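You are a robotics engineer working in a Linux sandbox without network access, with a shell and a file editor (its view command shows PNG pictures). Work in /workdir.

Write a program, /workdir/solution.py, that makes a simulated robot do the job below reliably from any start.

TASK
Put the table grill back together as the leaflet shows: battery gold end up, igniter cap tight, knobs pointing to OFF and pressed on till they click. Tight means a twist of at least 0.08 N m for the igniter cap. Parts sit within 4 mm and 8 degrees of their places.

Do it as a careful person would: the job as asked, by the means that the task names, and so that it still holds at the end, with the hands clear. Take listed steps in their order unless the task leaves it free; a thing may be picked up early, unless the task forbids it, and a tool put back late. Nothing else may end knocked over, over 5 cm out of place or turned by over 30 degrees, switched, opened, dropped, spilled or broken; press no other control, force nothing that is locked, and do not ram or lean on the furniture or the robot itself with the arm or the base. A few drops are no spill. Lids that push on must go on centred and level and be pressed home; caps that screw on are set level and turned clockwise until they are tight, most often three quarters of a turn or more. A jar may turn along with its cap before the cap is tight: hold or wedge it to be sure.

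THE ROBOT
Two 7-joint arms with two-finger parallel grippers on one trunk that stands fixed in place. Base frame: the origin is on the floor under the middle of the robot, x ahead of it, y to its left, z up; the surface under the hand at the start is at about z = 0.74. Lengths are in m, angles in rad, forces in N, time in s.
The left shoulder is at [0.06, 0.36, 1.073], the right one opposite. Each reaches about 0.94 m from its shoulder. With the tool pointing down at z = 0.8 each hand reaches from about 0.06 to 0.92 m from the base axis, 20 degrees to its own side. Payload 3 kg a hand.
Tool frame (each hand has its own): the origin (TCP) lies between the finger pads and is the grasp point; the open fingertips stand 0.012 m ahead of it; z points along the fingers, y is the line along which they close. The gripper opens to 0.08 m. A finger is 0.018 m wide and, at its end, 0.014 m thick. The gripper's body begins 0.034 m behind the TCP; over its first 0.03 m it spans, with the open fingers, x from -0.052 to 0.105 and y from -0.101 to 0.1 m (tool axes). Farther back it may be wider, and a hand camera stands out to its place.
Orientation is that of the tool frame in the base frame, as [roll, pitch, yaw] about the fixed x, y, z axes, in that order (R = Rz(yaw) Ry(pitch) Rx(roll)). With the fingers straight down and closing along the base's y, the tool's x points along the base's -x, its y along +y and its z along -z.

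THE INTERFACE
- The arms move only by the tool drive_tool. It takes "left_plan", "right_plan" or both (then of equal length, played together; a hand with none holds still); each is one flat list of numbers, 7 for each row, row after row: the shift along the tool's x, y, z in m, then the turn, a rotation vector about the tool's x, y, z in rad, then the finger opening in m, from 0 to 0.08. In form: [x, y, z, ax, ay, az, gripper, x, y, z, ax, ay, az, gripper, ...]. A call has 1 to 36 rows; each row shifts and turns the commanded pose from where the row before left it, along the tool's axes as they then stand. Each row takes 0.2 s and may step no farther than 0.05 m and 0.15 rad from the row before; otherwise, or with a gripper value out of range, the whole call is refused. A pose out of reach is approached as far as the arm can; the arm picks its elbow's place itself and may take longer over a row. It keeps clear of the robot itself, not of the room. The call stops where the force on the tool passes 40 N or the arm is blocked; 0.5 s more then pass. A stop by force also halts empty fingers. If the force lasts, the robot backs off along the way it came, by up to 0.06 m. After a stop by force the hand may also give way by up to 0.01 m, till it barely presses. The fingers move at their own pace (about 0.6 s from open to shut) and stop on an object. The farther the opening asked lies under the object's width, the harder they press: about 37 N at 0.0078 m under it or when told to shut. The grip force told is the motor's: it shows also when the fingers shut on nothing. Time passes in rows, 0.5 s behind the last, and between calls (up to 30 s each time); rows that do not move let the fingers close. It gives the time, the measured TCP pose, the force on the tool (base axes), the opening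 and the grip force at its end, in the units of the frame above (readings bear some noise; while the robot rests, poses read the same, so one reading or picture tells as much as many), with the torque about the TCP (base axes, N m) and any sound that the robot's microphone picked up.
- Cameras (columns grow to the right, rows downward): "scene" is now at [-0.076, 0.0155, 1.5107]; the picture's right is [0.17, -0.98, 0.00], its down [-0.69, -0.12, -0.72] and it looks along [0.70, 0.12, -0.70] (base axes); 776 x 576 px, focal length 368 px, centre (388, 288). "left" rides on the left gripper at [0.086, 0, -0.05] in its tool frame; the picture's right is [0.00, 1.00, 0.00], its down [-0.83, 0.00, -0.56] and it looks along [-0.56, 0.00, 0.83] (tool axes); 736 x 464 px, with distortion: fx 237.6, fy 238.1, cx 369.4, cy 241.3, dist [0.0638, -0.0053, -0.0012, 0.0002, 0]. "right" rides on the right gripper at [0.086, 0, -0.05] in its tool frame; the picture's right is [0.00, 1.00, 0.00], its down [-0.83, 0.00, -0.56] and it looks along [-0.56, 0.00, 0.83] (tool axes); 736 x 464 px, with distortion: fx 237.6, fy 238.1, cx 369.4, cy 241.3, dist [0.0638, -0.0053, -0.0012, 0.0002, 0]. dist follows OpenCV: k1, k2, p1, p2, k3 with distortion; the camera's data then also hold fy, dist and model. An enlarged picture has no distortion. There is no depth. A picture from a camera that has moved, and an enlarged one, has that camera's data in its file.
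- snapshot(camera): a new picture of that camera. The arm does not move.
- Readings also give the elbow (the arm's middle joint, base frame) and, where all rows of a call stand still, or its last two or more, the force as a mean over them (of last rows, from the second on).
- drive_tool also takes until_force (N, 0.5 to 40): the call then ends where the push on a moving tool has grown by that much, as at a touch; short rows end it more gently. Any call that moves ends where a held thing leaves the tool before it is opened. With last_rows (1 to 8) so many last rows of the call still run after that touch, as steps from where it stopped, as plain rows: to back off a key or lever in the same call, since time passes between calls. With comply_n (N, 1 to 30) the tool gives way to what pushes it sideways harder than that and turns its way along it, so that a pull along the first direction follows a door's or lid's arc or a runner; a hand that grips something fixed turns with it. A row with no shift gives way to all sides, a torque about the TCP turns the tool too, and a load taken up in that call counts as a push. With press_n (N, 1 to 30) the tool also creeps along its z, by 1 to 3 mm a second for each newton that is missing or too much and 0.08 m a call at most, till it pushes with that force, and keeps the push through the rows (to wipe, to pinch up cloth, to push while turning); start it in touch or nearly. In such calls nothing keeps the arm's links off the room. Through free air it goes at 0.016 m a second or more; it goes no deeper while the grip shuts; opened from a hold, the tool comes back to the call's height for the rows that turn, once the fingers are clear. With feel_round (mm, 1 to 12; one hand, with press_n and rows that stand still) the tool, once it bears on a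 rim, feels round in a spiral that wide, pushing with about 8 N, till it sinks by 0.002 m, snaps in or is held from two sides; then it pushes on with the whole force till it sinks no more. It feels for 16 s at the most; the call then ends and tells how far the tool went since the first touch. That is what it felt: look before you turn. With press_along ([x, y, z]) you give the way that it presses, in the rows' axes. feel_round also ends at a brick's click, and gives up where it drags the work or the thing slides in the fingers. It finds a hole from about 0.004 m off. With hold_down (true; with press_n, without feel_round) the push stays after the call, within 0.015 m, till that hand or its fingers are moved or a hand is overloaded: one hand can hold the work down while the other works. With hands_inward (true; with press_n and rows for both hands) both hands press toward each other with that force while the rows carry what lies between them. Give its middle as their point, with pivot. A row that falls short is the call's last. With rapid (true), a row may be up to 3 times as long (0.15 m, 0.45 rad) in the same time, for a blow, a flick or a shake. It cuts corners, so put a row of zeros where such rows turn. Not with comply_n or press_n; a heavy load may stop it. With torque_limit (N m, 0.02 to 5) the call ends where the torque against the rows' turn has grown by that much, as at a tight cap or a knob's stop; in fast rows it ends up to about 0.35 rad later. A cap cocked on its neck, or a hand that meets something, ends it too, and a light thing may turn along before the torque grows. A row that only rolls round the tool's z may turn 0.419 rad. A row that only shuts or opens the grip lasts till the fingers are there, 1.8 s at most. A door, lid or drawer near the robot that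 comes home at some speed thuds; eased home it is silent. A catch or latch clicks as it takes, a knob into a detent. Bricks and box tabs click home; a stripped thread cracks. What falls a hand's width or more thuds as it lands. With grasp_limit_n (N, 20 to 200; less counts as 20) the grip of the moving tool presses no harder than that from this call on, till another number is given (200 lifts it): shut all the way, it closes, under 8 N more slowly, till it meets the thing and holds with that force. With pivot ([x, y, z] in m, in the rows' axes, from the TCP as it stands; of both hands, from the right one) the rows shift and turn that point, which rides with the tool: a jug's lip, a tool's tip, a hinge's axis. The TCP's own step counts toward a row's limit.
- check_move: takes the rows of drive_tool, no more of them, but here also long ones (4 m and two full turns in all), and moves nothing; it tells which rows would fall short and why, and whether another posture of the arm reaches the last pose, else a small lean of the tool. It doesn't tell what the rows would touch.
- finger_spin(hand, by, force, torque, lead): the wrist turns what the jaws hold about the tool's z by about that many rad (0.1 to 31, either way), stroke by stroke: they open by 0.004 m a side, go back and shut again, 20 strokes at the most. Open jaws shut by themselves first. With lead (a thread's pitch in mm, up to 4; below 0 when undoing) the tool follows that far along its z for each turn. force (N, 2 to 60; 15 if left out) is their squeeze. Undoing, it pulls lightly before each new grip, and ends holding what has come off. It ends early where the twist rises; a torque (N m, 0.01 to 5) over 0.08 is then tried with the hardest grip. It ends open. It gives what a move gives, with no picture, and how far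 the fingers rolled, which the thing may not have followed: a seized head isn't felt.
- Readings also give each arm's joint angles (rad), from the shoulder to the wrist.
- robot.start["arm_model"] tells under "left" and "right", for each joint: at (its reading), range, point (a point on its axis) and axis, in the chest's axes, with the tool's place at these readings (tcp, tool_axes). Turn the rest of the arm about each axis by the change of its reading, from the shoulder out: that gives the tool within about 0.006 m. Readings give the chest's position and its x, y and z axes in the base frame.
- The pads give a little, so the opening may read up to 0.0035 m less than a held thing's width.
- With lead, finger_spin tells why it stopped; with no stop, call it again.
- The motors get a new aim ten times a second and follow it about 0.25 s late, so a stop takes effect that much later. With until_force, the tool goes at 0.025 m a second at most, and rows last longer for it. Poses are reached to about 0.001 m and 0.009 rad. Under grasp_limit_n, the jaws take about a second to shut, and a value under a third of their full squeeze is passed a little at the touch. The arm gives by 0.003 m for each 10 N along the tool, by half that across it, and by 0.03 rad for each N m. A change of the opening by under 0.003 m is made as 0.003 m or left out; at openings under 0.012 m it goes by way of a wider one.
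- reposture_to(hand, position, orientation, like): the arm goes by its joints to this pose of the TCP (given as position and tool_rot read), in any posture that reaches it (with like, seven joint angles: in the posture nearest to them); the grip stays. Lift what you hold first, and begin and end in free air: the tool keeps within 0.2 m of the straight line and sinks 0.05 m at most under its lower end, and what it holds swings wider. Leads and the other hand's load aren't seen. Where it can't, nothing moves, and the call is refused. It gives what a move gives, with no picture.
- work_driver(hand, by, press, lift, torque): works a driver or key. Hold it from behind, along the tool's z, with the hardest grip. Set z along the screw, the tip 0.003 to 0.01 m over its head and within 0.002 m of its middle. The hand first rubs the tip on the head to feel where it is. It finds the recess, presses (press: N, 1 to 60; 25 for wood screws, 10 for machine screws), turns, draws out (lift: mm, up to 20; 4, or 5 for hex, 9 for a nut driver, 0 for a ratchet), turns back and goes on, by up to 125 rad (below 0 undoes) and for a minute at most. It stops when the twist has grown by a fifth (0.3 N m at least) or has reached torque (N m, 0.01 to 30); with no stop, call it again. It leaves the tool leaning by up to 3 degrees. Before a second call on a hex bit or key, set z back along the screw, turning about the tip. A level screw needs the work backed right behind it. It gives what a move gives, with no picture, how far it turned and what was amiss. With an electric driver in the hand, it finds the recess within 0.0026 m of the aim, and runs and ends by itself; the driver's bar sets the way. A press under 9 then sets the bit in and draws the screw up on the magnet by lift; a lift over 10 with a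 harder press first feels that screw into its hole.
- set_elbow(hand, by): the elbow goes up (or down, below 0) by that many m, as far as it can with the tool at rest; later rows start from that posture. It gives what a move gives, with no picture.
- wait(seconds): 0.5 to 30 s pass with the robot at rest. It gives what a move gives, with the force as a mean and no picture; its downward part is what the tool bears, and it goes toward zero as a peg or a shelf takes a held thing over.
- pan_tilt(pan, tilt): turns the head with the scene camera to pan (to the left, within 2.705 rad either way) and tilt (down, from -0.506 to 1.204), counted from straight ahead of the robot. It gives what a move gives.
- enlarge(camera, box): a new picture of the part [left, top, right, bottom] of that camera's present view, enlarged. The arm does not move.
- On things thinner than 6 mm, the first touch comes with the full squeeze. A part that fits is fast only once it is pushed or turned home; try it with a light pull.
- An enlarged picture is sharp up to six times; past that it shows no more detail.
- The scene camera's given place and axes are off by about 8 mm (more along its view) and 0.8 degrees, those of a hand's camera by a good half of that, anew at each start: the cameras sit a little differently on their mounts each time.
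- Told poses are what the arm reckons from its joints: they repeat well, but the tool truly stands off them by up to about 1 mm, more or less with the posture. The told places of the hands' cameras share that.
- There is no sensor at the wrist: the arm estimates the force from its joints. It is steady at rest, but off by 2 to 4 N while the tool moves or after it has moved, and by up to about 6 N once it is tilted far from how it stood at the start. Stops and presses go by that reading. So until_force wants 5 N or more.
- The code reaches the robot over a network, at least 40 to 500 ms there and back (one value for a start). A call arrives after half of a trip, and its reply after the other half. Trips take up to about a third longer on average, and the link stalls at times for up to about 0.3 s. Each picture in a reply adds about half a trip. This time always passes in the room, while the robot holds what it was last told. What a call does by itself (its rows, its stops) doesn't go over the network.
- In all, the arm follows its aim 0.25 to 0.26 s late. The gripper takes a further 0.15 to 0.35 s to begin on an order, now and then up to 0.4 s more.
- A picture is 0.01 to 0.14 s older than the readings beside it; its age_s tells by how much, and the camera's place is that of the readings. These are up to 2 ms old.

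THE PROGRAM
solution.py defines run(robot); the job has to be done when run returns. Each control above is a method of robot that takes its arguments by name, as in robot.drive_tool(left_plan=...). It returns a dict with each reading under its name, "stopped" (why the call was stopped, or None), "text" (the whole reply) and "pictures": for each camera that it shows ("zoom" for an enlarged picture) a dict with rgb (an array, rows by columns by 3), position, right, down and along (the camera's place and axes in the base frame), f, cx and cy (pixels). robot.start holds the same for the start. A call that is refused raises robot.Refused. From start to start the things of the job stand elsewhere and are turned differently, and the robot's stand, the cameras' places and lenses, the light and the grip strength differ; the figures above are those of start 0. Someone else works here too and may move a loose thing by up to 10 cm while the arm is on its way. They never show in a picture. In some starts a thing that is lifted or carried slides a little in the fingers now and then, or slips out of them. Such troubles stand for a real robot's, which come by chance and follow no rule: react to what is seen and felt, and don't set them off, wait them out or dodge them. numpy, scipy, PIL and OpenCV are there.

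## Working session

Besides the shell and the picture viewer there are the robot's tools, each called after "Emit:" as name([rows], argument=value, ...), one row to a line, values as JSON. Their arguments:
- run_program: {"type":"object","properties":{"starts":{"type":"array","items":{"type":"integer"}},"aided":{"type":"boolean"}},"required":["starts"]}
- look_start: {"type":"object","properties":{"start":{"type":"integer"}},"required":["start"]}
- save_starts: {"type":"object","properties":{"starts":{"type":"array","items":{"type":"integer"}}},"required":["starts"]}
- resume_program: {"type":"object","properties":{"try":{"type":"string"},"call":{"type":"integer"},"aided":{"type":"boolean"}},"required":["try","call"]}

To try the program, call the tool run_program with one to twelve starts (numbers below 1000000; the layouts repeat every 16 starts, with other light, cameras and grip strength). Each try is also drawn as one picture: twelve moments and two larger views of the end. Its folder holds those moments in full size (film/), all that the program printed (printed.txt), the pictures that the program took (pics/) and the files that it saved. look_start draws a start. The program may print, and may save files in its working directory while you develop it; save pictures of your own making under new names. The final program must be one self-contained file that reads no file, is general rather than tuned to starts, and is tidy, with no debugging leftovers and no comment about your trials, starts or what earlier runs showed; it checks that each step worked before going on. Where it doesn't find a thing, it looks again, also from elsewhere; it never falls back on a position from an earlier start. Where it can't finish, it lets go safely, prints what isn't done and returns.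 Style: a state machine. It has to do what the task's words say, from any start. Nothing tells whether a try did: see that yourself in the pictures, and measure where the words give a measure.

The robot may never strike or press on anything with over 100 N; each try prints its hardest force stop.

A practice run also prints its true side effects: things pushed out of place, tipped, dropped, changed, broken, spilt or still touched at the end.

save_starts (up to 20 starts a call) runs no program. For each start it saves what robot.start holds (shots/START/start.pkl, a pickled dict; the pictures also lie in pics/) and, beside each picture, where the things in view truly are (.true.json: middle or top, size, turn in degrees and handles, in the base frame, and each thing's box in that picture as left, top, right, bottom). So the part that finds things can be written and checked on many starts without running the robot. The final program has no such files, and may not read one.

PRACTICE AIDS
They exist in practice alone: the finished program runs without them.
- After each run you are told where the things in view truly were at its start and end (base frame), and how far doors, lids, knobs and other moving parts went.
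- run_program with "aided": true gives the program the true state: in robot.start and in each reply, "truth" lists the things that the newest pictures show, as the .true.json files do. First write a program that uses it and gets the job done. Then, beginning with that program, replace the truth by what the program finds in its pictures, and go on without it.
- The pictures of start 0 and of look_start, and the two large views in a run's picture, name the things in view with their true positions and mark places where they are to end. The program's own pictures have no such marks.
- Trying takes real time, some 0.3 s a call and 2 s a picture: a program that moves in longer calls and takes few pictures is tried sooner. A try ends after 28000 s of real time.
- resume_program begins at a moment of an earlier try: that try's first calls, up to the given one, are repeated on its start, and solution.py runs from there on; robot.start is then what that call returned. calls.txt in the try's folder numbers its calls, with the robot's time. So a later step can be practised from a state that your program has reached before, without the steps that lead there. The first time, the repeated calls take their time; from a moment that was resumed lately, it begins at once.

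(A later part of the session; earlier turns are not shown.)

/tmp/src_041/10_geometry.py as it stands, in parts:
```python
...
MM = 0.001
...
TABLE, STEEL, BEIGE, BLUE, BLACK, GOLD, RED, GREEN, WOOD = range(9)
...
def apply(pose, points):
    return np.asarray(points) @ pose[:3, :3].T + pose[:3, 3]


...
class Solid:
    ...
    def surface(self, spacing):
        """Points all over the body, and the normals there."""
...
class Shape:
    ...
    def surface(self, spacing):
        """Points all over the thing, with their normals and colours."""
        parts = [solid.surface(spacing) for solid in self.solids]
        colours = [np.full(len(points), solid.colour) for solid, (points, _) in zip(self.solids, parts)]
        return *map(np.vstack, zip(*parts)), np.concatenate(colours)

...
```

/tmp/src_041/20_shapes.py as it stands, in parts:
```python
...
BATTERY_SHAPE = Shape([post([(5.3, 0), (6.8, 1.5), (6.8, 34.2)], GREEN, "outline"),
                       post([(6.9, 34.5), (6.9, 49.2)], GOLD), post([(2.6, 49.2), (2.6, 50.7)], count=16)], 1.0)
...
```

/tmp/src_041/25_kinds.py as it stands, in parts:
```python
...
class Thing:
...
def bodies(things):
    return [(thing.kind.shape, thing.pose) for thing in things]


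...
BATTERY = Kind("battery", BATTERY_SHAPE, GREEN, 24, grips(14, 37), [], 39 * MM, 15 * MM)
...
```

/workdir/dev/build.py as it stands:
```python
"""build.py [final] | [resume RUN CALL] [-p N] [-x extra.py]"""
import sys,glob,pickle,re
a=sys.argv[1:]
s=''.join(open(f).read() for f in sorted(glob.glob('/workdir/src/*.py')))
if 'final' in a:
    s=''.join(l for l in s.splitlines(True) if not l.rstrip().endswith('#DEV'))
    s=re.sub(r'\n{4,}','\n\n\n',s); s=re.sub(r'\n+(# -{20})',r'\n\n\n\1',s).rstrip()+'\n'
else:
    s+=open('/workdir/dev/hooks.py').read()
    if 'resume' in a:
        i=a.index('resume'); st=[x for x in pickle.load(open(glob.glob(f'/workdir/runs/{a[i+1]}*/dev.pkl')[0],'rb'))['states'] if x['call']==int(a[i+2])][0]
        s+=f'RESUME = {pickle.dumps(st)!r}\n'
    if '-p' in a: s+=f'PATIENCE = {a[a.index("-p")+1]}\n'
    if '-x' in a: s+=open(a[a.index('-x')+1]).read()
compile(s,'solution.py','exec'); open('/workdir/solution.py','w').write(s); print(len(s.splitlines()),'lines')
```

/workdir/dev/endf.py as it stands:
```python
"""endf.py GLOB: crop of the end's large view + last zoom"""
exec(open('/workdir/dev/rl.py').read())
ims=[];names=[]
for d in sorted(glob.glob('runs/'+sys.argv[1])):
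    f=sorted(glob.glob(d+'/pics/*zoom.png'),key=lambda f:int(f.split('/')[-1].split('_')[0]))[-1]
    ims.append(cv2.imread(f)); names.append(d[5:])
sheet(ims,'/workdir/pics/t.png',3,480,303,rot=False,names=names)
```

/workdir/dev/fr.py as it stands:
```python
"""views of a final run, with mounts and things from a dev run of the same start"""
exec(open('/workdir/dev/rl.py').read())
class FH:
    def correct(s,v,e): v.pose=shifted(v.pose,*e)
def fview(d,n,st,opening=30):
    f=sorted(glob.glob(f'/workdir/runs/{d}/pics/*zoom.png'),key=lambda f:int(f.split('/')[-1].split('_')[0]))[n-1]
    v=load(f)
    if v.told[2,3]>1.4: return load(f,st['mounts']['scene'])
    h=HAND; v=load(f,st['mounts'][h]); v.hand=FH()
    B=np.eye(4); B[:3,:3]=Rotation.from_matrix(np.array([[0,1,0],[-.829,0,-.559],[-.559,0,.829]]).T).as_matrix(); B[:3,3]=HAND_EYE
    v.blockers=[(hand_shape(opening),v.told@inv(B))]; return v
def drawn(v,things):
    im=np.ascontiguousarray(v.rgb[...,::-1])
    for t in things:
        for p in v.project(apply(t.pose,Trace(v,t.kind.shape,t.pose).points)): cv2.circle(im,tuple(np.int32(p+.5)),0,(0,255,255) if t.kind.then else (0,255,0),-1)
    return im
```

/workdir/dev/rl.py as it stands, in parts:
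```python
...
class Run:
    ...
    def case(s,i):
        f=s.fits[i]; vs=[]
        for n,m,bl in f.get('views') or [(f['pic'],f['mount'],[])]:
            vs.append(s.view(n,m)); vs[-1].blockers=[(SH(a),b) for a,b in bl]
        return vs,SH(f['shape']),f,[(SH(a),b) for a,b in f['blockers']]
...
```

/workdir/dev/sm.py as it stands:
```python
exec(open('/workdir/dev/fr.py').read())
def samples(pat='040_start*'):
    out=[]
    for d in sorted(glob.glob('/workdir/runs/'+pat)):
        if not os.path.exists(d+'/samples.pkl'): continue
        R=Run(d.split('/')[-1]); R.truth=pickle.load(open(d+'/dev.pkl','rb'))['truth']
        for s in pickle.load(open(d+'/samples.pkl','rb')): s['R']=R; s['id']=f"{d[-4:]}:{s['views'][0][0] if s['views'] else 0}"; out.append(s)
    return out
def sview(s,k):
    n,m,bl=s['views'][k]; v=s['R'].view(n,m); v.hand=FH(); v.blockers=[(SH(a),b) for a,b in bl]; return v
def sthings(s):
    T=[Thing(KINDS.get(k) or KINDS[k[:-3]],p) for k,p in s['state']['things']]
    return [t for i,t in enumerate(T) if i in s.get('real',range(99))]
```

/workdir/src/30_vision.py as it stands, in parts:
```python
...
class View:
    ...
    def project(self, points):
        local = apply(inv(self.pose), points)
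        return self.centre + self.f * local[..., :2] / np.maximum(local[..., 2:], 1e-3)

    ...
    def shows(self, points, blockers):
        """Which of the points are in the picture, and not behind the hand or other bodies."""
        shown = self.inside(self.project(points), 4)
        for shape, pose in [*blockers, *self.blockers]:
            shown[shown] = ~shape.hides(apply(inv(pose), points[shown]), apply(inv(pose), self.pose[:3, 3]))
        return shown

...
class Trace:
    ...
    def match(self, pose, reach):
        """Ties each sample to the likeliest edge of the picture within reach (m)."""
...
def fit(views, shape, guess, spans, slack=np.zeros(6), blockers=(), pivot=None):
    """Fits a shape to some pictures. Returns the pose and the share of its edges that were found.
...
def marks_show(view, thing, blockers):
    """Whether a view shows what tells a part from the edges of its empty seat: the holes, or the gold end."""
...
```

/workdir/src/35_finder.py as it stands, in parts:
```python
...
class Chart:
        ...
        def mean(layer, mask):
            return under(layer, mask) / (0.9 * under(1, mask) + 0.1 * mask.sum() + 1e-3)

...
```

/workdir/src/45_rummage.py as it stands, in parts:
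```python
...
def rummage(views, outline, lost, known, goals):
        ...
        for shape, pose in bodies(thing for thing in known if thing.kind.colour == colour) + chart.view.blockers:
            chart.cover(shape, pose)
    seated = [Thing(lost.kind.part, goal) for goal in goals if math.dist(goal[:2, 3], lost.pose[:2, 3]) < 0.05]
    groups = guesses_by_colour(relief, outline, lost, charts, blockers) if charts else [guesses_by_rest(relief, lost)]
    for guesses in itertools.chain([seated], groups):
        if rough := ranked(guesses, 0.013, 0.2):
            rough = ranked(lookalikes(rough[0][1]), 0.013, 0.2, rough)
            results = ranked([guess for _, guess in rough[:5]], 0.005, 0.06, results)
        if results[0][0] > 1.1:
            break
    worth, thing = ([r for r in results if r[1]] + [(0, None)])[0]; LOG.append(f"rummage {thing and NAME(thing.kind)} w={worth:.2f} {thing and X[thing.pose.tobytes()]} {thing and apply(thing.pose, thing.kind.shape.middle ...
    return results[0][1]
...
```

```bash
cd /workdir && sed -i 's/if results\[0\]\[0\] > 1.1:/if results[0][0] > 1.0:/' src/45_rummage.py; grep -h RUMMAGE runs/043_start514[0236]/log.txt | cut -c1-200; n=$(grep RUMMAGE runs/043_start5143/log.txt | grep -n knob | head -1 | cut -d: -f1); time python3 dev/t_look.py 043_start5143:$((n-1)):knob
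cat > /tmp/q.py <<'EOF'
exec(open('/workdir/dev/sm.py').read())
import re
for d in sorted(glob.glob('runs/03[12]*/dev.pkl')+glob.glob('runs/043*/dev.pkl')+glob.glob('runs/027*/dev.pkl')):
    R=Run(d.split('/')[1]); state=''
    for l in open(R.d+'/log.txt'):
        m=re.match(r'([A-Z_]+) after call',l)
        if m: state=m[1]
        m=re.match(r'   fit(\d+) pic(\S+) battery s=',l)
        if m and state=='CHECK_SEAT':
            vs,sh,f,bl=R.case(int(m[1])); v=vs[-1]; t=Thing(BATTERY,f['pose'])
            p,n,c=BATTERY_SHAPE.surface(2*MM); p=apply(t.pose,(p+.3*MM*n)[c==GOLD]); u,w=np.int32(v.project(p[v.shows(p,bl+bodies([t]))])).T; y=v.tone[...,1]-v.tone[...,2]
            print(d[5:18],marks_show(v,t,bl),f"{np.mean(y[w,u]>np.median(y)+.28):.2f} {np.median(y[w,u])-np.median(y):.2f}",end=' | '); state=''
EOF
python3 /tmp/q.py
```

```text
  RUMMAGE ['colour [0.821, 0.098, 0.796] [1. 1. 1.]', 'rummage tray w=1.23 s0.92 b0.08 p0.00 v2.9 l0.63 [0.796, 0.094, 0.804] tilt 10', 'aside 4.4 proud 8.7 turned 10.0'] cpu 94
  RUMMAGE ['rummage grate w=1.02 s0.78 b0.00 p0.00 v2.7 l0.50 [0.816, 0.115, 0.85] tilt 10', 'aside 33.3 proud 22.7 turned 32.5'] cpu 131
  RUMMAGE ['colour [0.723, -0.059, 0.846] [0.5 0.1 0. ]', 'rummage knob +y w=0.74 s0.59 b0.29 p0.00 v1.7 l0.31 [0.714, -0.043, 0.839] tilt 11'] cpu 37
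  RUMMAGE ['colour [0.881, 0.046, 0.803] [1. 1. 1.]', 'rummage tray w=1.24 s0.92 b0.01 p0.00 v2.8 l0.66 [0.821, 0.047, 0.822] tilt 16', 'aside 4.6 proud 42.9 turned 16.5', 'aside 114.3 proud 42.9 turn
  RUMMAGE ['rummage grate w=1.01 s0.78 b0.00 p0.01 v2.8 l0.50 [0.81, 0.029, 0.853] tilt 2', 'aside 96.9 proud 11.3 turned 17.5'] cpu 134
  RUMMAGE ['rummage grate w=0.96 s0.71 b0.00 p0.00 v2.5 l0.50 [0.748, 0.154, 0.854] tilt 0', 'aside 15.8 proud 9.3 turned 13.1'] cpu 123
  RUMMAGE ['colour [0.693, 0.07, 0.847] [0.4 0.8 0.1]', 'rummage knob -y w=0.80 s0.66 b0.13 p0.00 v2.3 l0.28 [0.694, 0.072, 0.844] tilt 1'] cpu 71
  RUMMAGE ['colour [0.628, 0.016, 0.812] [0.7 0.7 0. ]', 'rummage knob w=1.09 s0.80 b0.00 p0.00 v3.0 l0.58 [0.63, 0.0, 0.843] tilt 1'] cpu 62
  RUMMAGE ['colour [0.628, 0.012, 0.812] [0.6 0.7 0. ]', 'rummage knob w=1.12 s0.83 b0.00 p0.00 v3.0 l0.57 [0.632, -0.004, 0.843] tilt 1'] cpu 54
  RUMMAGE ['colour [0.624, 0.018, 0.812] [0.6 0.7 0. ]', 'rummage knob w=1.13 s0.85 b0.00 p0.00 v3.0 l0.56 [0.629, 0.002, 0.843] tilt 1'] cpu 48
  RUMMAGE ['colour [0.804, 0.259, 0.799] [1. 1. 1.]', 'rummage tray w=1.31 s0.97 b0.00 p0.00 v2.4 l0.70 [0.754, 0.271, 0.821] tilt 19', 'aside 31.6 proud 47.4 turned 20.0', 'aside 138.9 proud 47.4 tur
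  RUMMAGE ['rummage grate w=1.00 s0.76 b0.00 p0.00 v2.3 l0.50 [0.737, 0.236, 0.846] tilt 8', 'aside 40.0 proud 13.8 turned 171.5', 'aside 110.4 proud 13.8 turned 11.6'] cpu 106
043_start5143:1:knob [0.633 0.01  0.82 ] True ['rummage knob w=1.06 s0.80 b0.01 p0.00 v3.0 l0.52 [0.629, -0.002, 0.817] tilt 1'] 1s
    knob r h-0 l-0 x0 o23 c0.0 (0.629,-0.002 h7 c0.1)->(0.629,-0.001 h4 c0.1) SEAT
027_start52/d True 0.74 0.48 | 027_start53/d True 0.77 0.47 | 027_start54/d True 0.75 0.51 | 027_start55/d True 0.69 0.39 | 027_start56/d True 0.76 0.48 | 027_start57/d True 0.72 0.51 | 027_start58/d True 0.64 0.44 | 027_start59/d True 0.69 0.44 | 027_start60/d True 0.74 0.48 | 027_start61/d True 0.74 0.52 | 027_start62/d True 0.72 0.50 | 027_start63/d True 0.76 0.49 | 031_start65/d True 0.69 0.52 | 031_start70/d True 0.75 0.49 | 031_start74/d True 0.63 0.44 | 031_start76/d True 0.74 0.50 | 031_start77/d True 0.77 0.49 | 031_start78/d True 0.73 0.48 | 031_start79/d True 0.71 0.44 | 031_start80/d True 0.64 0.44 | 031_start81/d True 0.72 0.50 | 031_start82/d True 0.70 0.42 | 031_start83/d True 0.67 0.47 | 031_start84/d True 0.72 0.48 | 032_start110/ True 0.76 0.49 | 032_start85/d True 0.77 0.47 | 032_start86/d True 0.76 0.49 | 032_start87/d True 0.80 0.50 | 032_start88/d True 0.79 0.50 | 032_start89/d True 0.76 0.48 | 032_start90/d True 0.74 0.52 | 032_start91/d True 0.74 0.47 | 032_start92/d True 0.73 0.53 | 032_start93/d True 0.76 0.54 | 032_start94/d True 0.61 0.39 | 032_start95/d True 0.73 0.41 | 043_start5140 True 0.73 0.42 | 043_start5142 False 0.00 0.19 | 043_start5143 True 0.71 0.45 | 043_start5146 True 0.74 0.56 | 
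real	0m2.499s
user	0m2.366s
sys	0m0.124s
```

```bash
cd /workdir && python3 dev/build.py -x dev/x_over.py
```

```text
2447 lines
```

Emit:
run_program(starts=[5141,5142,5143,5144,5145,5147,5148,5149])

```text
start 5141: the program crashed; ended at 540 s after 188 calls; force stops 0; side effects: none; picture: runs/044_start5141/film.png
truly, at the start (base frame, m): table grill middle [0.713, 0.092, 0.788], turned -92.0 degrees; grease cup middle [0.837, -0.267, 0.751], turned -84.0 degrees; burner tube middle [0.684, 0.41, 0.75], turned -79.0 degrees; briquette tray middle [0.913, 0.429, 0.746], turned -97.0 degrees; cooking grate middle [0.667, 0.305, 0.757], turned -98.0 degrees; ceramic briquette middle [0.633, -0.063, 0.752], turned -93.0 degrees; ceramic briquette middle [0.696, -0.068, 0.752], turned -83.0 degrees; ceramic briquette middle [0.751, -0.098, 0.752], turned -97.0 degrees; ceramic briquette middle [0.827, -0.073, 0.752], turned -63.0 degrees; burner tube middle [0.739, 0.483, 0.75], turned -100.0 degrees; briquette tray middle [0.793, 0.564, 0.746], turned -106.0 degrees; cooking grate middle [0.887, 0.315, 0.757], turned -97.0 degrees; ceramic briquette middle [0.613, -0.172, 0.752], turned -71.0 degrees; ceramic briquette middle [0.686, -0.149, 0.752], turned -104.0 degrees; ceramic briquette middle [0.745, -0.165, 0.752], turned -91.0 degrees; ceramic briquette middle [0.827, -0.173, 0.752], turned -103.0 degrees
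truly, at the end (base frame, m): table grill middle [0.713, 0.092, 0.788], turned -92.0 degrees; grease cup middle [0.751, 0.09, 0.779], turned -92.0 degrees; burner tube middle [0.748, 0.034, 0.781], turned -92.0 degrees; briquette tray middle [0.913, 0.429, 0.746], turned -97.0 degrees; cooking grate middle [0.648, 0.393, 0.757], turned -115.0 degrees; ceramic briquette middle [0.633, -0.063, 0.752], turned -93.0 degrees; ceramic briquette middle [0.696, -0.068, 0.752], turned -83.0 degrees; ceramic briquette middle [0.751, -0.098, 0.752], turned -97.0 degrees; ceramic briquette middle [0.827, -0.073, 0.752], turned -63.0 degrees; burner tube middle [0.749, 0.219, 0.75], turned -92.0 degrees; briquette tray middle [0.793, 0.564, 0.746], turned -106.0 degrees; cooking grate middle [0.887, 0.315, 0.757], turned -97.0 degrees; ceramic briquette middle [0.613, -0.172, 0.752], turned -71.0 degrees; ceramic briquette middle [0.686, -0.149, 0.752], turned -104.0 degrees; ceramic briquette middle [0.745, -0.165, 0.752], turned -91.0 degrees; ceramic briquette middle [0.827, -0.173, 0.752], turned -103.0 degrees
carry: the burner has not arrived
choose: there is no way to move the burner
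choose: there is no way to move the burner
choose: there is no way to move the burner
choose: there is no way to move the burner
choose: there is no way to move the burner
choose: there is no way to move the burner
choose: there is no way to move the burner
Not fitted: burner, tray, tray, briquette, briquette, briquette, briquette, briquette, briquette, briquette, briquette, grate, grate, battery, igniter cap, knob, knob.
experiment

start 5142: the program crashed; ended at 1771 s after 704 calls; force stops 0; side effects: none; picture: runs/044_start5142/film.png
truly, at the start (base frame, m): table grill middle [0.787, -0.01, 0.788], turned -90.0 degrees; grease cup middle [0.867, -0.298, 0.751], turned -77.0 degrees; burner tube middle [0.709, 0.356, 0.75], turned -94.0 degrees; briquette tray middle [0.907, 0.348, 0.746], turned -90.0 degrees; cooking grate middle [0.701, 0.213, 0.757], turned -96.0 degrees; ceramic briquette middle [0.659, -0.174, 0.752], turned -95.0 degrees; ceramic briquette middle [0.618, -0.088, 0.752], turned -85.0 degrees; ceramic briquette middle [0.779, -0.174, 0.752], turned -80.0 degrees; ceramic briquette middle [0.897, -0.191, 0.752], turned -56.0 degrees; burner tube middle [0.719, 0.408, 0.75], turned -89.0 degrees; briquette tray middle [0.803, 0.475, 0.746], turned -104.0 degrees; cooking grate middle [0.911, 0.233, 0.757], turned -92.0 degrees; ceramic briquette middle [0.609, -0.258, 0.752], turned -84.0 degrees; ceramic briquette middle [0.676, -0.238, 0.752], turned -98.0 degrees; ceramic briquette middle [0.835, -0.196, 0.752], turned -90.0 degrees; ceramic briquette middle [0.761, -0.254, 0.752], turned -102.0 degrees
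truly, at the end (base frame, m): table grill middle [0.787, -0.01, 0.788], turned -90.0 degrees; grease cup middle [0.824, -0.011, 0.779], turned -90.0 degrees; burner tube middle [0.825, 0.046, 0.781], turned -90.0 degrees; briquette tray middle [0.824, 0.047, 0.801], turned -90.0 degrees; cooking grate middle [0.825, 0.047, 0.845], turned 91.0 degrees; ceramic briquette middle [0.844, 0.047, 0.811], turned -90.0 degrees; ceramic briquette middle [0.882, 0.047, 0.811], turned -91.0 degrees; ceramic briquette middle [0.765, 0.046, 0.811], turned 90.0 degrees; ceramic briquette middle [0.766, -0.067, 0.811], turned -90.0 degrees; burner tube middle [0.825, -0.067, 0.781], turned -90.0 degrees; briquette tray middle [0.824, -0.066, 0.801], turned -90.0 degrees; cooking grate middle [0.825, -0.067, 0.845], turned -90.0 degrees; ceramic briquette middle [0.882, -0.066, 0.811], turned 90.0 degrees; ceramic briquette middle [0.805, 0.047, 0.811], turned 90.0 degrees; ceramic briquette middle [0.804, -0.065, 0.811], turned 90.0 degrees; ceramic briquette middle [0.842, -0.066, 0.811], turned -90.0 degrees
aim: the grease cup cannot be put in as it is held now
carry: the tray has not arrived
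carry: the grate has not arrived
carry: the battery has not arrived
check_seat: the battery is not where it was let go
The grill is put together.
experiment

start 5143: the program crashed; ended at 1817 s after 772 calls; force stops 0; side effects: none; picture: runs/044_start5143/film.png
truly, at the start (base frame, m): table grill middle [0.709, 0.08, 0.788], turned -86.0 degrees; grease cup middle [0.805, -0.286, 0.751], turned -99.0 degrees; burner tube middle [0.671, 0.412, 0.75], turned -85.0 degrees; briquette tray middle [0.855, 0.411, 0.746], turned -91.0 degrees; cooking grate middle [0.656, 0.302, 0.757], turned -94.0 degrees; ceramic briquette middle [0.617, -0.102, 0.752], turned -77.0 degrees; ceramic briquette middle [0.675, -0.116, 0.752], turned -85.0 degrees; ceramic briquette middle [0.758, -0.091, 0.752], turned -97.0 degrees; ceramic briquette middle [0.849, -0.127, 0.752], turned -102.0 degrees; burner tube middle [0.685, 0.505, 0.75], turned -61.0 degrees; briquette tray middle [0.912, 0.518, 0.746], turned -97.0 degrees; cooking grate middle [0.856, 0.3, 0.757], turned -93.0 degrees; ceramic briquette middle [0.606, -0.164, 0.752], turned -80.0 degrees; ceramic briquette middle [0.682, -0.197, 0.752], turned -73.0 degrees; ceramic briquette middle [0.757, -0.156, 0.752], turned -86.0 degrees; ceramic briquette middle [0.846, -0.208, 0.752], turned -76.0 degrees
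truly, at the end (base frame, m): table grill middle [0.709, 0.08, 0.788], turned -86.0 degrees; grease cup middle [0.747, 0.082, 0.779], turned -86.0 degrees; burner tube middle [0.744, 0.14, 0.781], turned -86.0 degrees; briquette tray middle [0.751, 0.026, 0.801], turned -86.0 degrees; cooking grate middle [0.751, 0.025, 0.845], turned -86.0 degrees; ceramic briquette middle [0.731, 0.024, 0.811], turned -85.0 degrees; ceramic briquette middle [0.724, 0.137, 0.811], turned -86.0 degrees; ceramic briquette middle [0.684, 0.134, 0.811], turned 94.0 degrees; ceramic briquette middle [0.762, 0.139, 0.811], turned -86.0 degrees; burner tube middle [0.751, 0.026, 0.781], turned -86.0 degrees; briquette tray middle [0.742, 0.138, 0.801], turned -86.0 degrees; cooking grate middle [0.744, 0.139, 0.845], turned 94.0 degrees; ceramic briquette middle [0.799, 0.142, 0.811], turned -86.0 degrees; ceramic briquette middle [0.769, 0.027, 0.811], turned -86.0 degrees; ceramic briquette middle [0.809, 0.03, 0.811], turned -85.0 degrees; ceramic briquette middle [0.692, 0.022, 0.811], turned -86.0 degrees
carry: the grease cup has not arrived
grasp: the grease cup is not between the fingers
grasp: the grease cup is not between the fingers
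carry: the tray has not arrived
grasp: the grate has not come along
carry: the grate has not arrived
carry: the knob has not arrived
The grill is put together.
experiment

start 5144: the program crashed; ended at 2300 s after 943 calls; force stops 0; side effects: none; picture: runs/044_start5144/film.png
truly, at the start (base frame, m): table grill middle [0.726, 0.081, 0.788], turned -88.0 degrees; grease cup middle [0.834, -0.205, 0.751], turned -95.0 degrees; burner tube middle [0.638, 0.439, 0.75], turned -92.0 degrees; briquette tray middle [0.855, 0.452, 0.746], turned -97.0 degrees; cooking grate middle [0.636, 0.332, 0.757], turned -89.0 degrees; ceramic briquette middle [0.602, -0.096, 0.752], turned -95.0 degrees; ceramic briquette middle [0.683, -0.085, 0.752], turned -76.0 degrees; ceramic briquette middle [0.768, -0.073, 0.752], turned -93.0 degrees; ceramic briquette middle [0.853, -0.075, 0.752], turned -105.0 degrees; burner tube middle [0.671, 0.511, 0.75], turned -99.0 degrees; briquette tray middle [0.862, 0.568, 0.746], turned -104.0 degrees; cooking grate middle [0.85, 0.331, 0.757], turned -99.0 degrees; ceramic briquette middle [0.596, -0.158, 0.752], turned -101.0 degrees; ceramic briquette middle [0.655, -0.165, 0.752], turned -72.0 degrees; ceramic briquette middle [0.758, -0.141, 0.752], turned -78.0 degrees; ceramic briquette middle [0.835, -0.141, 0.752], turned -79.0 degrees
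truly, at the end (base frame, m): table grill middle [0.726, 0.081, 0.788], turned -88.0 degrees; grease cup middle [0.764, 0.083, 0.779], turned -88.0 degrees; burner tube middle [0.761, 0.14, 0.781], turned -88.0 degrees; briquette tray middle [0.766, 0.026, 0.801], turned -88.0 degrees; cooking grate middle [0.767, 0.026, 0.845], turned -88.0 degrees; ceramic briquette middle [0.702, 0.138, 0.811], turned -88.0 degrees; ceramic briquette middle [0.747, 0.025, 0.811], turned -89.0 degrees; ceramic briquette middle [0.742, 0.14, 0.811], turned 92.0 degrees; ceramic briquette middle [0.781, 0.141, 0.811], turned -89.0 degrees; burner tube middle [0.765, 0.027, 0.781], turned -88.0 degrees; briquette tray middle [0.761, 0.14, 0.801], turned -88.0 degrees; cooking grate middle [0.761, 0.139, 0.845], turned 92.0 degrees; ceramic briquette middle [0.818, 0.143, 0.811], turned -88.0 degrees; ceramic briquette middle [0.824, 0.028, 0.811], turned -88.0 degrees; ceramic briquette middle [0.708, 0.024, 0.811], turned 92.0 degrees; ceramic briquette middle [0.786, 0.027, 0.811], turned -88.0 degrees
grasp: something is in the way beside the burner
carry: the burner has not arrived
check_spot: the grate is not where it was let go
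carry: the grate has not arrived
carry: the knob has not arrived
choose: there is no way to move the knob
choose: there is no way to move the knob
choose: there is no way to move the knob
choose: no knob is in sight
choose: no knob is in sight
Not fitted: knob.
experiment

start 5145: the program crashed; ended at 1846 s after 732 calls; force stops 0; side effects: none; picture: runs/044_start5145/film.png
truly, at the start (base frame, m): table grill middle [0.705, 0.201, 0.788], turned -87.0 degrees; grease cup middle [0.849, -0.147, 0.751], turned -93.0 degrees; burner tube middle [0.612, 0.508, 0.75], turned -79.0 degrees; briquette tray middle [0.794, 0.528, 0.746], turned -84.0 degrees; cooking grate middle [0.636, 0.413, 0.757], turned -83.0 degrees; ceramic briquette middle [0.622, 0.026, 0.752], turned -101.0 degrees; ceramic briquette middle [0.682, 0.011, 0.752], turned -75.0 degrees; ceramic briquette middle [0.763, 0.008, 0.752], turned -107.0 degrees; ceramic briquette middle [0.854, 0.026, 0.752], turned -111.0 degrees; burner tube middle [0.616, 0.559, 0.75], turned -85.0 degrees; briquette tray middle [0.706, 0.65, 0.746], turned -106.0 degrees; cooking grate middle [0.828, 0.42, 0.757], turned -82.0 degrees; ceramic briquette middle [0.621, -0.043, 0.752], turned -93.0 degrees; ceramic briquette middle [0.707, -0.08, 0.752], turned -79.0 degrees; ceramic briquette middle [0.763, -0.056, 0.752], turned -78.0 degrees; ceramic briquette middle [0.862, -0.053, 0.752], turned -94.0 degrees
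truly, at the end (base frame, m): table grill middle [0.705, 0.201, 0.788], turned -86.0 degrees; grease cup middle [0.744, 0.203, 0.779], turned -87.0 degrees; burner tube middle [0.74, 0.26, 0.781], turned -87.0 degrees; briquette tray middle [0.739, 0.261, 0.801], turned -86.0 degrees; cooking grate middle [0.739, 0.261, 0.845], turned 93.0 degrees; ceramic briquette middle [0.72, 0.259, 0.811], turned -86.0 degrees; ceramic briquette middle [0.765, 0.147, 0.811], turned -87.0 degrees; ceramic briquette middle [0.796, 0.264, 0.811], turned -86.0 degrees; ceramic briquette middle [0.758, 0.262, 0.811], turned -86.0 degrees; burner tube middle [0.747, 0.147, 0.781], turned -87.0 degrees; briquette tray middle [0.746, 0.147, 0.801], turned 93.0 degrees; cooking grate middle [0.747, 0.147, 0.845], turned -86.0 degrees; ceramic briquette middle [0.688, 0.144, 0.811], turned 93.0 degrees; ceramic briquette middle [0.803, 0.15, 0.811], turned -87.0 degrees; ceramic briquette middle [0.681, 0.256, 0.811], turned 94.0 degrees; ceramic briquette middle [0.726, 0.146, 0.811], turned -87.0 degrees
grasp: the tray is not between the fingers
carry: the tray has not arrived
check_spot: the briquette is not where it was let go
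carry: the grate has not arrived
carry: the knob has not arrived
The grill is put together.
experiment

start 5147: the program crashed; ended at 2504 s after 935 calls; force stops 2, the hardest at 51 N; side effects: none; picture: runs/044_start5147/film.png
truly, at the start (base frame, m): table grill middle [0.75, 0.093, 0.788], turned -89.0 degrees; grease cup middle [0.772, -0.293, 0.751], turned -81.0 degrees; burner tube middle [0.688, 0.396, 0.75], turned -93.0 degrees; briquette tray middle [0.867, 0.413, 0.746], turned -91.0 degrees; cooking grate middle [0.672, 0.304, 0.757], turned -87.0 degrees; ceramic briquette middle [0.624, -0.072, 0.752], turned -80.0 degrees; ceramic briquette middle [0.681, -0.087, 0.752], turned -84.0 degrees; ceramic briquette middle [0.749, -0.083, 0.752], turned -104.0 degrees; ceramic briquette middle [0.844, -0.137, 0.752], turned -79.0 degrees; burner tube middle [0.68, 0.458, 0.75], turned -102.0 degrees; briquette tray middle [0.91, 0.515, 0.746], turned -117.0 degrees; cooking grate middle [0.894, 0.297, 0.757], turned -87.0 degrees; ceramic briquette middle [0.589, -0.138, 0.752], turned -56.0 degrees; ceramic briquette middle [0.657, -0.155, 0.752], turned -88.0 degrees; ceramic briquette middle [0.745, -0.154, 0.752], turned -121.0 degrees; ceramic briquette middle [0.835, -0.201, 0.752], turned -104.0 degrees
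truly, at the end (base frame, m): table grill middle [0.751, 0.093, 0.788], turned -89.0 degrees; grease cup middle [0.788, 0.094, 0.779], turned -89.0 degrees; burner tube middle [0.79, 0.037, 0.781], turned -89.0 degrees; briquette tray middle [0.789, 0.037, 0.801], turned -89.0 degrees; cooking grate middle [0.787, 0.151, 0.845], turned 91.0 degrees; ceramic briquette middle [0.844, 0.151, 0.811], turned -89.0 degrees; ceramic briquette middle [0.806, 0.149, 0.811], turned -89.0 degrees; ceramic briquette middle [0.769, 0.149, 0.811], turned -89.0 degrees; ceramic briquette middle [0.73, 0.037, 0.811], turned -90.0 degrees; burner tube middle [0.788, 0.15, 0.781], turned -89.0 degrees; briquette tray middle [0.787, 0.15, 0.801], turned -89.0 degrees; cooking grate middle [0.79, 0.036, 0.845], turned -89.0 degrees; ceramic briquette middle [0.847, 0.038, 0.811], turned -89.0 degrees; ceramic briquette middle [0.807, 0.037, 0.811], turned -89.0 degrees; ceramic briquette middle [0.769, 0.037, 0.811], turned 91.0 degrees; ceramic briquette middle [0.729, 0.149, 0.811], turned -89.0 degrees
carry: the burner has not arrived
choose: there is no way to move the burner
choose: there is no way to move the burner
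check_spot: the burner is not where it was let go
check_spot: the burner is not where it was let go
check_spot: the burner is not where it was let go
approach: the burner is no longer where it was
carry: the grate has not arrived
grasp: the grate has not come along
check_seat: the grate is not where it was let go
grasp: the battery has not come along
carry: the knob has not arrived
The grill is put together.
experiment

start 5148: the program crashed; ended at 1910 s after 781 calls; force stops 0; side effects: none; picture: runs/044_start5148/film.png
truly, at the start (base frame, m): table grill middle [0.759, 0.132, 0.788], turned -102.0 degrees; grease cup middle [0.886, -0.22, 0.751], turned -87.0 degrees; burner tube middle [0.673, 0.441, 0.75], turned -88.0 degrees; briquette tray middle [0.848, 0.481, 0.746], turned -92.0 degrees; cooking grate middle [0.636, 0.343, 0.757], turned -88.0 degrees; ceramic briquette middle [0.632, -0.069, 0.752], turned -96.0 degrees; ceramic briquette middle [0.691, -0.055, 0.752], turned -82.0 degrees; ceramic briquette middle [0.761, -0.054, 0.752], turned -73.0 degrees; ceramic briquette middle [0.825, -0.059, 0.752], turned -71.0 degrees; burner tube middle [0.633, 0.484, 0.75], turned -82.0 degrees; briquette tray middle [0.767, 0.612, 0.746], turned -79.0 degrees; cooking grate middle [0.823, 0.359, 0.757], turned -80.0 degrees; ceramic briquette middle [0.622, -0.138, 0.752], turned -86.0 degrees; ceramic briquette middle [0.702, -0.133, 0.752], turned -51.0 degrees; ceramic briquette middle [0.76, -0.113, 0.752], turned -88.0 degrees; ceramic briquette middle [0.904, -0.085, 0.752], turned -115.0 degrees
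truly, at the end (base frame, m): table grill middle [0.759, 0.131, 0.788], turned -101.0 degrees; grease cup middle [0.796, 0.124, 0.779], turned -101.0 degrees; burner tube middle [0.807, 0.179, 0.781], turned -101.0 degrees; briquette tray middle [0.784, 0.068, 0.801], turned -102.0 degrees; cooking grate middle [0.784, 0.068, 0.845], turned -101.0 degrees; ceramic briquette middle [0.863, 0.168, 0.811], turned -101.0 degrees; ceramic briquette middle [0.728, 0.08, 0.811], turned 79.0 degrees; ceramic briquette middle [0.764, 0.072, 0.811], turned -102.0 degrees; ceramic briquette middle [0.751, 0.191, 0.811], turned 79.0 degrees; burner tube middle [0.784, 0.068, 0.781], turned -101.0 degrees; briquette tray middle [0.807, 0.179, 0.801], turned -101.0 degrees; cooking grate middle [0.808, 0.179, 0.845], turned 78.0 degrees; ceramic briquette middle [0.84, 0.056, 0.811], turned -102.0 degrees; ceramic briquette middle [0.802, 0.064, 0.811], turned 78.0 degrees; ceramic briquette middle [0.825, 0.177, 0.811], turned -101.0 degrees; ceramic briquette middle [0.787, 0.183, 0.811], turned 79.0 degrees
grasp: the tray is not between the fingers
carry: the tray has not arrived
approach: the tray is no longer where it was
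carry: the grate has not arrived
check_spot: the grate is not where it was let go
carry: the battery has not arrived
The grill is put together.
experiment

start 5149: the program crashed; ended at 1598 s after 720 calls; force stops 0; side effects: none; picture: runs/044_start5149/film.png
truly, at the start (base frame, m): table grill middle [0.784, 0.116, 0.788], turned -72.0 degrees; grease cup middle [0.937, -0.235, 0.751], turned -107.0 degrees; burner tube middle [0.658, 0.438, 0.75], turned -77.0 degrees; briquette tray middle [0.849, 0.468, 0.746], turned -86.0 degrees; cooking grate middle [0.668, 0.328, 0.757], turned -85.0 degrees; ceramic briquette middle [0.638, -0.074, 0.752], turned -80.0 degrees; ceramic briquette middle [0.709, -0.09, 0.752], turned -91.0 degrees; ceramic briquette middle [0.795, -0.077, 0.752], turned -82.0 degrees; ceramic briquette middle [0.894, -0.076, 0.752], turned -58.0 degrees; burner tube middle [0.674, 0.493, 0.75], turned -86.0 degrees; briquette tray middle [0.837, 0.584, 0.746], turned -108.0 degrees; cooking grate middle [0.851, 0.35, 0.757], turned -95.0 degrees; ceramic briquette middle [0.633, -0.158, 0.752], turned -85.0 degrees; ceramic briquette middle [0.729, -0.149, 0.752], turned -87.0 degrees; ceramic briquette middle [0.802, -0.146, 0.752], turned -78.0 degrees; ceramic briquette middle [0.886, -0.163, 0.752], turned -70.0 degrees
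truly, at the end (base frame, m): table grill middle [0.783, 0.116, 0.788], turned -72.0 degrees; grease cup middle [0.82, 0.128, 0.779], turned 108.0 degrees; burner tube middle [0.801, 0.182, 0.781], turned -72.0 degrees; briquette tray middle [0.801, 0.182, 0.801], turned -72.0 degrees; cooking grate middle [0.836, 0.073, 0.845], turned -72.0 degrees; ceramic briquette middle [0.855, 0.079, 0.811], turned -72.0 degrees; ceramic briquette middle [0.857, 0.199, 0.811], turned -73.0 degrees; ceramic briquette middle [0.746, 0.163, 0.811], turned 108.0 degrees; ceramic briquette middle [0.783, 0.176, 0.811], turned 109.0 degrees; burner tube middle [0.837, 0.074, 0.781], turned -72.0 degrees; briquette tray middle [0.836, 0.073, 0.801], turned -72.0 degrees; cooking grate middle [0.801, 0.182, 0.845], turned 108.0 degrees; ceramic briquette middle [0.892, 0.092, 0.811], turned -72.0 degrees; ceramic briquette middle [0.819, 0.187, 0.811], turned -72.0 degrees; ceramic briquette middle [0.78, 0.056, 0.811], turned -72.0 degrees; ceramic briquette middle [0.819, 0.067, 0.811], turned -72.0 degrees
carry: the burner has not arrived
grasp: the tray has not come along
approach: the briquette is no longer where it was
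grasp: the grate has not come along
carry: the grate has not arrived
carry: the battery has not arrived
check_seat: the battery is not where it was let go
The grill is put together.
experiment
```

```bash
cd /workdir && cp /tmp/solution_041.py solution.py; python3 dev/endf.py '044_start514[2-9]'; for s in 5141 5147; do echo == $s; awk '/CHAOS dropped burner/{f=1} /MOVE tray/{f=0} f' runs/044_start$s/log.txt | grep -E "MOVE|TROUBLE|RUMMAGE|CHAOS|passed|40 N" | cut -c1-240 | head -30; done; echo == 5144;  awk '/CHAOS dropped knob/{f=1} f' runs/044_start5144/log.txt | grep -E "MOVE|TROUBLE|RUMMAGE|CHAOS" | cut -c1-280 | head; grep -B6 "not between" runs/044*/log.txt | grep -E "grasp_limit|TROUB" | sed 's/[a-z]* joints allow.*\]//' | cut -c1-200
```

```text
== 5141
  CHAOS dropped burner 10 14
  TROUBLE the burner has not arrived
  RUMMAGE ['colour [0.678, 0.225, 0.752] [0.  0.  0.5]', 'rummage burner w=1.14 s0.78 b0.00 p0.00 v1.5 l0.72 [0.748, 0.219, 0.749] tilt 1', 'aside 72.4 proud 33.5 turned 1.1'] cpu 36
  MOVE grate l w0 l4 r6 x-2 (0.669,0.319 h-64 c0.0)->(0.652,0.414 h-64 c0.5) up0 RELAY cpu 7
  TROUBLE there is no way to move the burner
  RUMMAGE ['colour [0.678, 0.225, 0.752] [0.  0.  0.4]', 'rummage burner w=1.13 s0.80 b0.09 p0.00 v1.5 l0.68 [0.749, 0.219, 0.747] tilt 8', 'aside 71.7 proud 39.8 turned 8.0'] cpu 42
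  TROUBLE there is no way to move the burner
  TROUBLE there is no way to move the burner
  TROUBLE there is no way to move the burner
  TROUBLE there is no way to move the burner
  TROUBLE there is no way to move the burner
  TROUBLE there is no way to move the burner
== 5147
  CHAOS dropped burner 9 17
  TROUBLE the burner has not arrived
  RUMMAGE ['colour [0.664, 0.223, 0.752] [0.8 0.6 0.7]', 'rummage burner +y w=1.05 s0.65 b0.00 p0.00 v3.0 l0.80 [0.736, 0.225, 0.748] tilt 1'] cpu 102
  MOVE burner l w18 l10 r-8 x-15 (0.675,0.398 h-3 c0.0)->(0.774,0.037 h1 c1.1) up11  cpu 2
  MOVE grate l w0 l5 r5 x-2 (0.670,0.318 h-49 c0.0)->(0.654,0.412 h-49 c0.5) up0 RELAY cpu 6
  MOVE grate l w5 l-0 r0 x0 (0.652,0.347 h-3 c0.0)->(0.694,0.485 h-60 c0.0) up0 RELAY cpu 5
  TROUBLE there is no way to move the burner
  RUMMAGE ['colour [0.664, 0.223, 0.752] [0.8 0.7 0.7]', 'rummage burner +y w=1.07 s0.66 b0.00 p0.00 v3.0 l0.84 [0.736, 0.225, 0.748] tilt 1'] cpu 103
  TROUBLE there is no way to move the burner
  MOVE burner +y l w0 l-25 r-0 x-0 (0.736,0.232 h95 c1.2)->(0.713,0.362 h95 c0.5) up0 RELAY cpu 3
  TROUBLE the burner is not where it was let go
  MOVE burner +y l w0 l-24 r-6 x-1 (0.734,0.236 h82 c0.5)->(0.689,0.360 h82 c0.5) up0 RELAY cpu 3
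  TROUBLE the burner is not where it was let go
  MOVE burner +y l w0 l-24 r-6 x-1 (0.733,0.239 h82 c0.5)->(0.688,0.363 h82 c0.5) up0 RELAY cpu 3
  c228 t660 l 6 {'press_n': 8} z=30.9 w=0.0 F [ 0.2 -1.   0.6] e1.22 j3=0.3 stopped in row 3 (left hand): the force on the tool passed its limit at 40 N (the readings are from after the stop); the commanded pose is now the measured one left
  c229 t662 l 10 {'press_n': 8} z=16.0 w=0.0 F [  1.2 -10.1   8.7] e1.23 j3=0.3  left joints allow a turn about the tool's z of: [5.411, -1.396] | stops so far: 1, the hardest at 40 N
  c230 t664 l 5  z=77.3 w=0.0 F [-0.1  0.3  0.1] e1.27 j3=0.3  left joints allow a turn about the tool's z of: [5.585, -1.222] | stops so far: 1, the hardest at 40 N
  TROUBLE the burner is not where it was let go
  c234 t674 l 25  z=170.1 w=0.0 F [ 0.1 -0.4  1.8] e1.29 j3=0.4  left joints allow a turn about the tool's z of: [3.491, -2.793] | stops so far: 1, the hardest at 40 N
  c237 t684 l 20  z=380.2 w=0.0 F [-0.5 -1.6  2.1] e1.37 j3=0.1  left joints allow a turn about the tool's z of: [2.967, -2.793] | stops so far: 1, the hardest at 40 N
  MOVE burner +y l w0 l24 r-6 x-1 (0.727,0.255 h-69 c0.1)->(0.708,0.361 h-69 c0.4) up0 RELAY cpu 3
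  c245 t706 l 21  z=98.8 w=0.0 F [ 0.6 -1.8  0.5] e1.25 j3=0.5  left joints allow a turn about the tool's z of: [2.967, -3.665] | stops so far: 1, the hardest at 40 N
  c248 t712 l 14 {'until_force': 8} z=37.1 w=0.0 F [ 0.4 -0.4 -1.1] e1.22 j3=0.5  left joints allow a turn about the tool's z of: [2.967, -3.84] | stops so far: 1, the hardest at 40 N
  c249 t714 l 6 {'until_force': 8} z=31.4 w=0.0 F [-0.3  0.1  0.4] e1.22 j3=0.5  left joints allow a turn about the tool's z of: [2.967, -3.84] | stops so far: 1, the hardest at 40 N
  c250 t717 l 10 {'press_n': 8} z=31.0 w=0.5 F [-3.  -0.8  8. ] e1.22 j3=0.5  left joints allow a turn about the tool's z of: [2.967, -3.84] | stops so far: 1, the hardest at 40 N
  c251 t719 l 7 {'press_n': 8} z=31.0 w=0.0 F [ 2.4 -2.3  7.7] e1.22 j3=0.5  left joints allow a turn about the tool's z of: [2.793, -3.84] | stops so far: 1, the hardest at 40 N
  c252 t722 l 7 {'press_n': 8} z=30.5 w=0.3 F [ 1.  -3.5  8.5] e1.23 j3=0.5  left joints allow a turn about the tool's z of: [2.793, -4.014] | stops so far: 1, the hardest at 40 N
  c253 t723 l 5  z=92.4 w=0.0 F [-0.6 -0.8  0.2] e1.26 j3=0.5  left joints allow a turn about the tool's z of: [2.793, -3.84] | stops so far: 1, the hardest at 40 N
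  MOVE burner +y l w18 l-0 r0 x25 (0.733,0.353 h175 c0.2)->(0.755,0.329 h-90 c0.0) up0 RELAY cpu 2
  c256 t734 l 24  z=78.2 w=30.0 F [0.3 0.2 1.4] e1.23 j3=0.6  left joints allow a turn about the tool's z of: [0.873, -5.76] | stops so far: 1, the hardest at 40 N
== 5144
  CHAOS dropped knob 13 16
  TROUBLE the knob has not arrived
  RUMMAGE ['colour [0.666, 0.126, 0.811] [0.9 0.8 0.9]', 'colour [0.714, 0.093, 0.847] [0.  0.2 0.7]', 'colour [0.69, 0.162, 0.846] [0.5 0.  0.1]', 'rummage knob -y w=0.92 s0.64 b0.05 p0.00 v3.0 l0.57 [0.66, 0.119, 0.817] tilt 3'] cpu 145
  TROUBLE there is no way to move the knob
  RUMMAGE ['colour [0.668, 0.125, 0.811] [0.9 0.9 0.9]', 'rummage knob -y w=1.22 s0.91 b0.04 p0.00 v3.0 l0.61 [0.659, 0.119, 0.816] tilt 3'] cpu 70
  TROUBLE there is no way to move the knob
  RUMMAGE ['colour [0.668, 0.125, 0.811] [0.9 0.9 0.9]', 'rummage knob -y w=1.22 s0.92 b0.04 p0.00 v2.9 l0.62 [0.659, 0.119, 0.816] tilt 3'] cpu 69
  TROUBLE there is no way to move the knob
  RUMMAGE ['colour [0.668, 0.125, 0.811] [0.9 0.9 0.9]', 'rummage knob -y w=1.23 s0.92 b0.04 p0.00 v3.0 l0.62 [0.659, 0.119, 0.816] tilt 3'] cpu 73
  TROUBLE no knob is in sight
runs/044_start5143/log.txt-  c71 t187 r 1 {'grasp_limit_n': 20} z=135.2 w=0.0 F [ 3.   0.8 -0.8] e1.14 j3=-0.0  
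runs/044_start5143/log.txt:  TROUBLE the grease cup is not between the fingers
runs/044_start5143/log.txt-  c97 t286 l 1 {'grasp_limit_n': 20} z=139.3 w=0.0 F [-0.8  0.5  0.1] e1.14 j3=0.5  
runs/044_start5143/log.txt:  TROUBLE the grease cup is not between the fingers
runs/044_start5145/log.txt-  c122 t276 l 1 {'grasp_limit_n': 200} z=15.0 w=0.0 F [-0.1  0.  -0.1] e1.16 j3=0.3  
runs/044_start5145/log.txt:  TROUBLE the tray is not between the fingers
runs/044_start5148/log.txt-  c151 t301 l 1 {'grasp_limit_n': 200} z=15.5 w=0.0 F [1.1 0.3 0.2] e1.15 j3=0.1  
runs/044_start5148/log.txt:  TROUBLE the tray is not between the fingers
```

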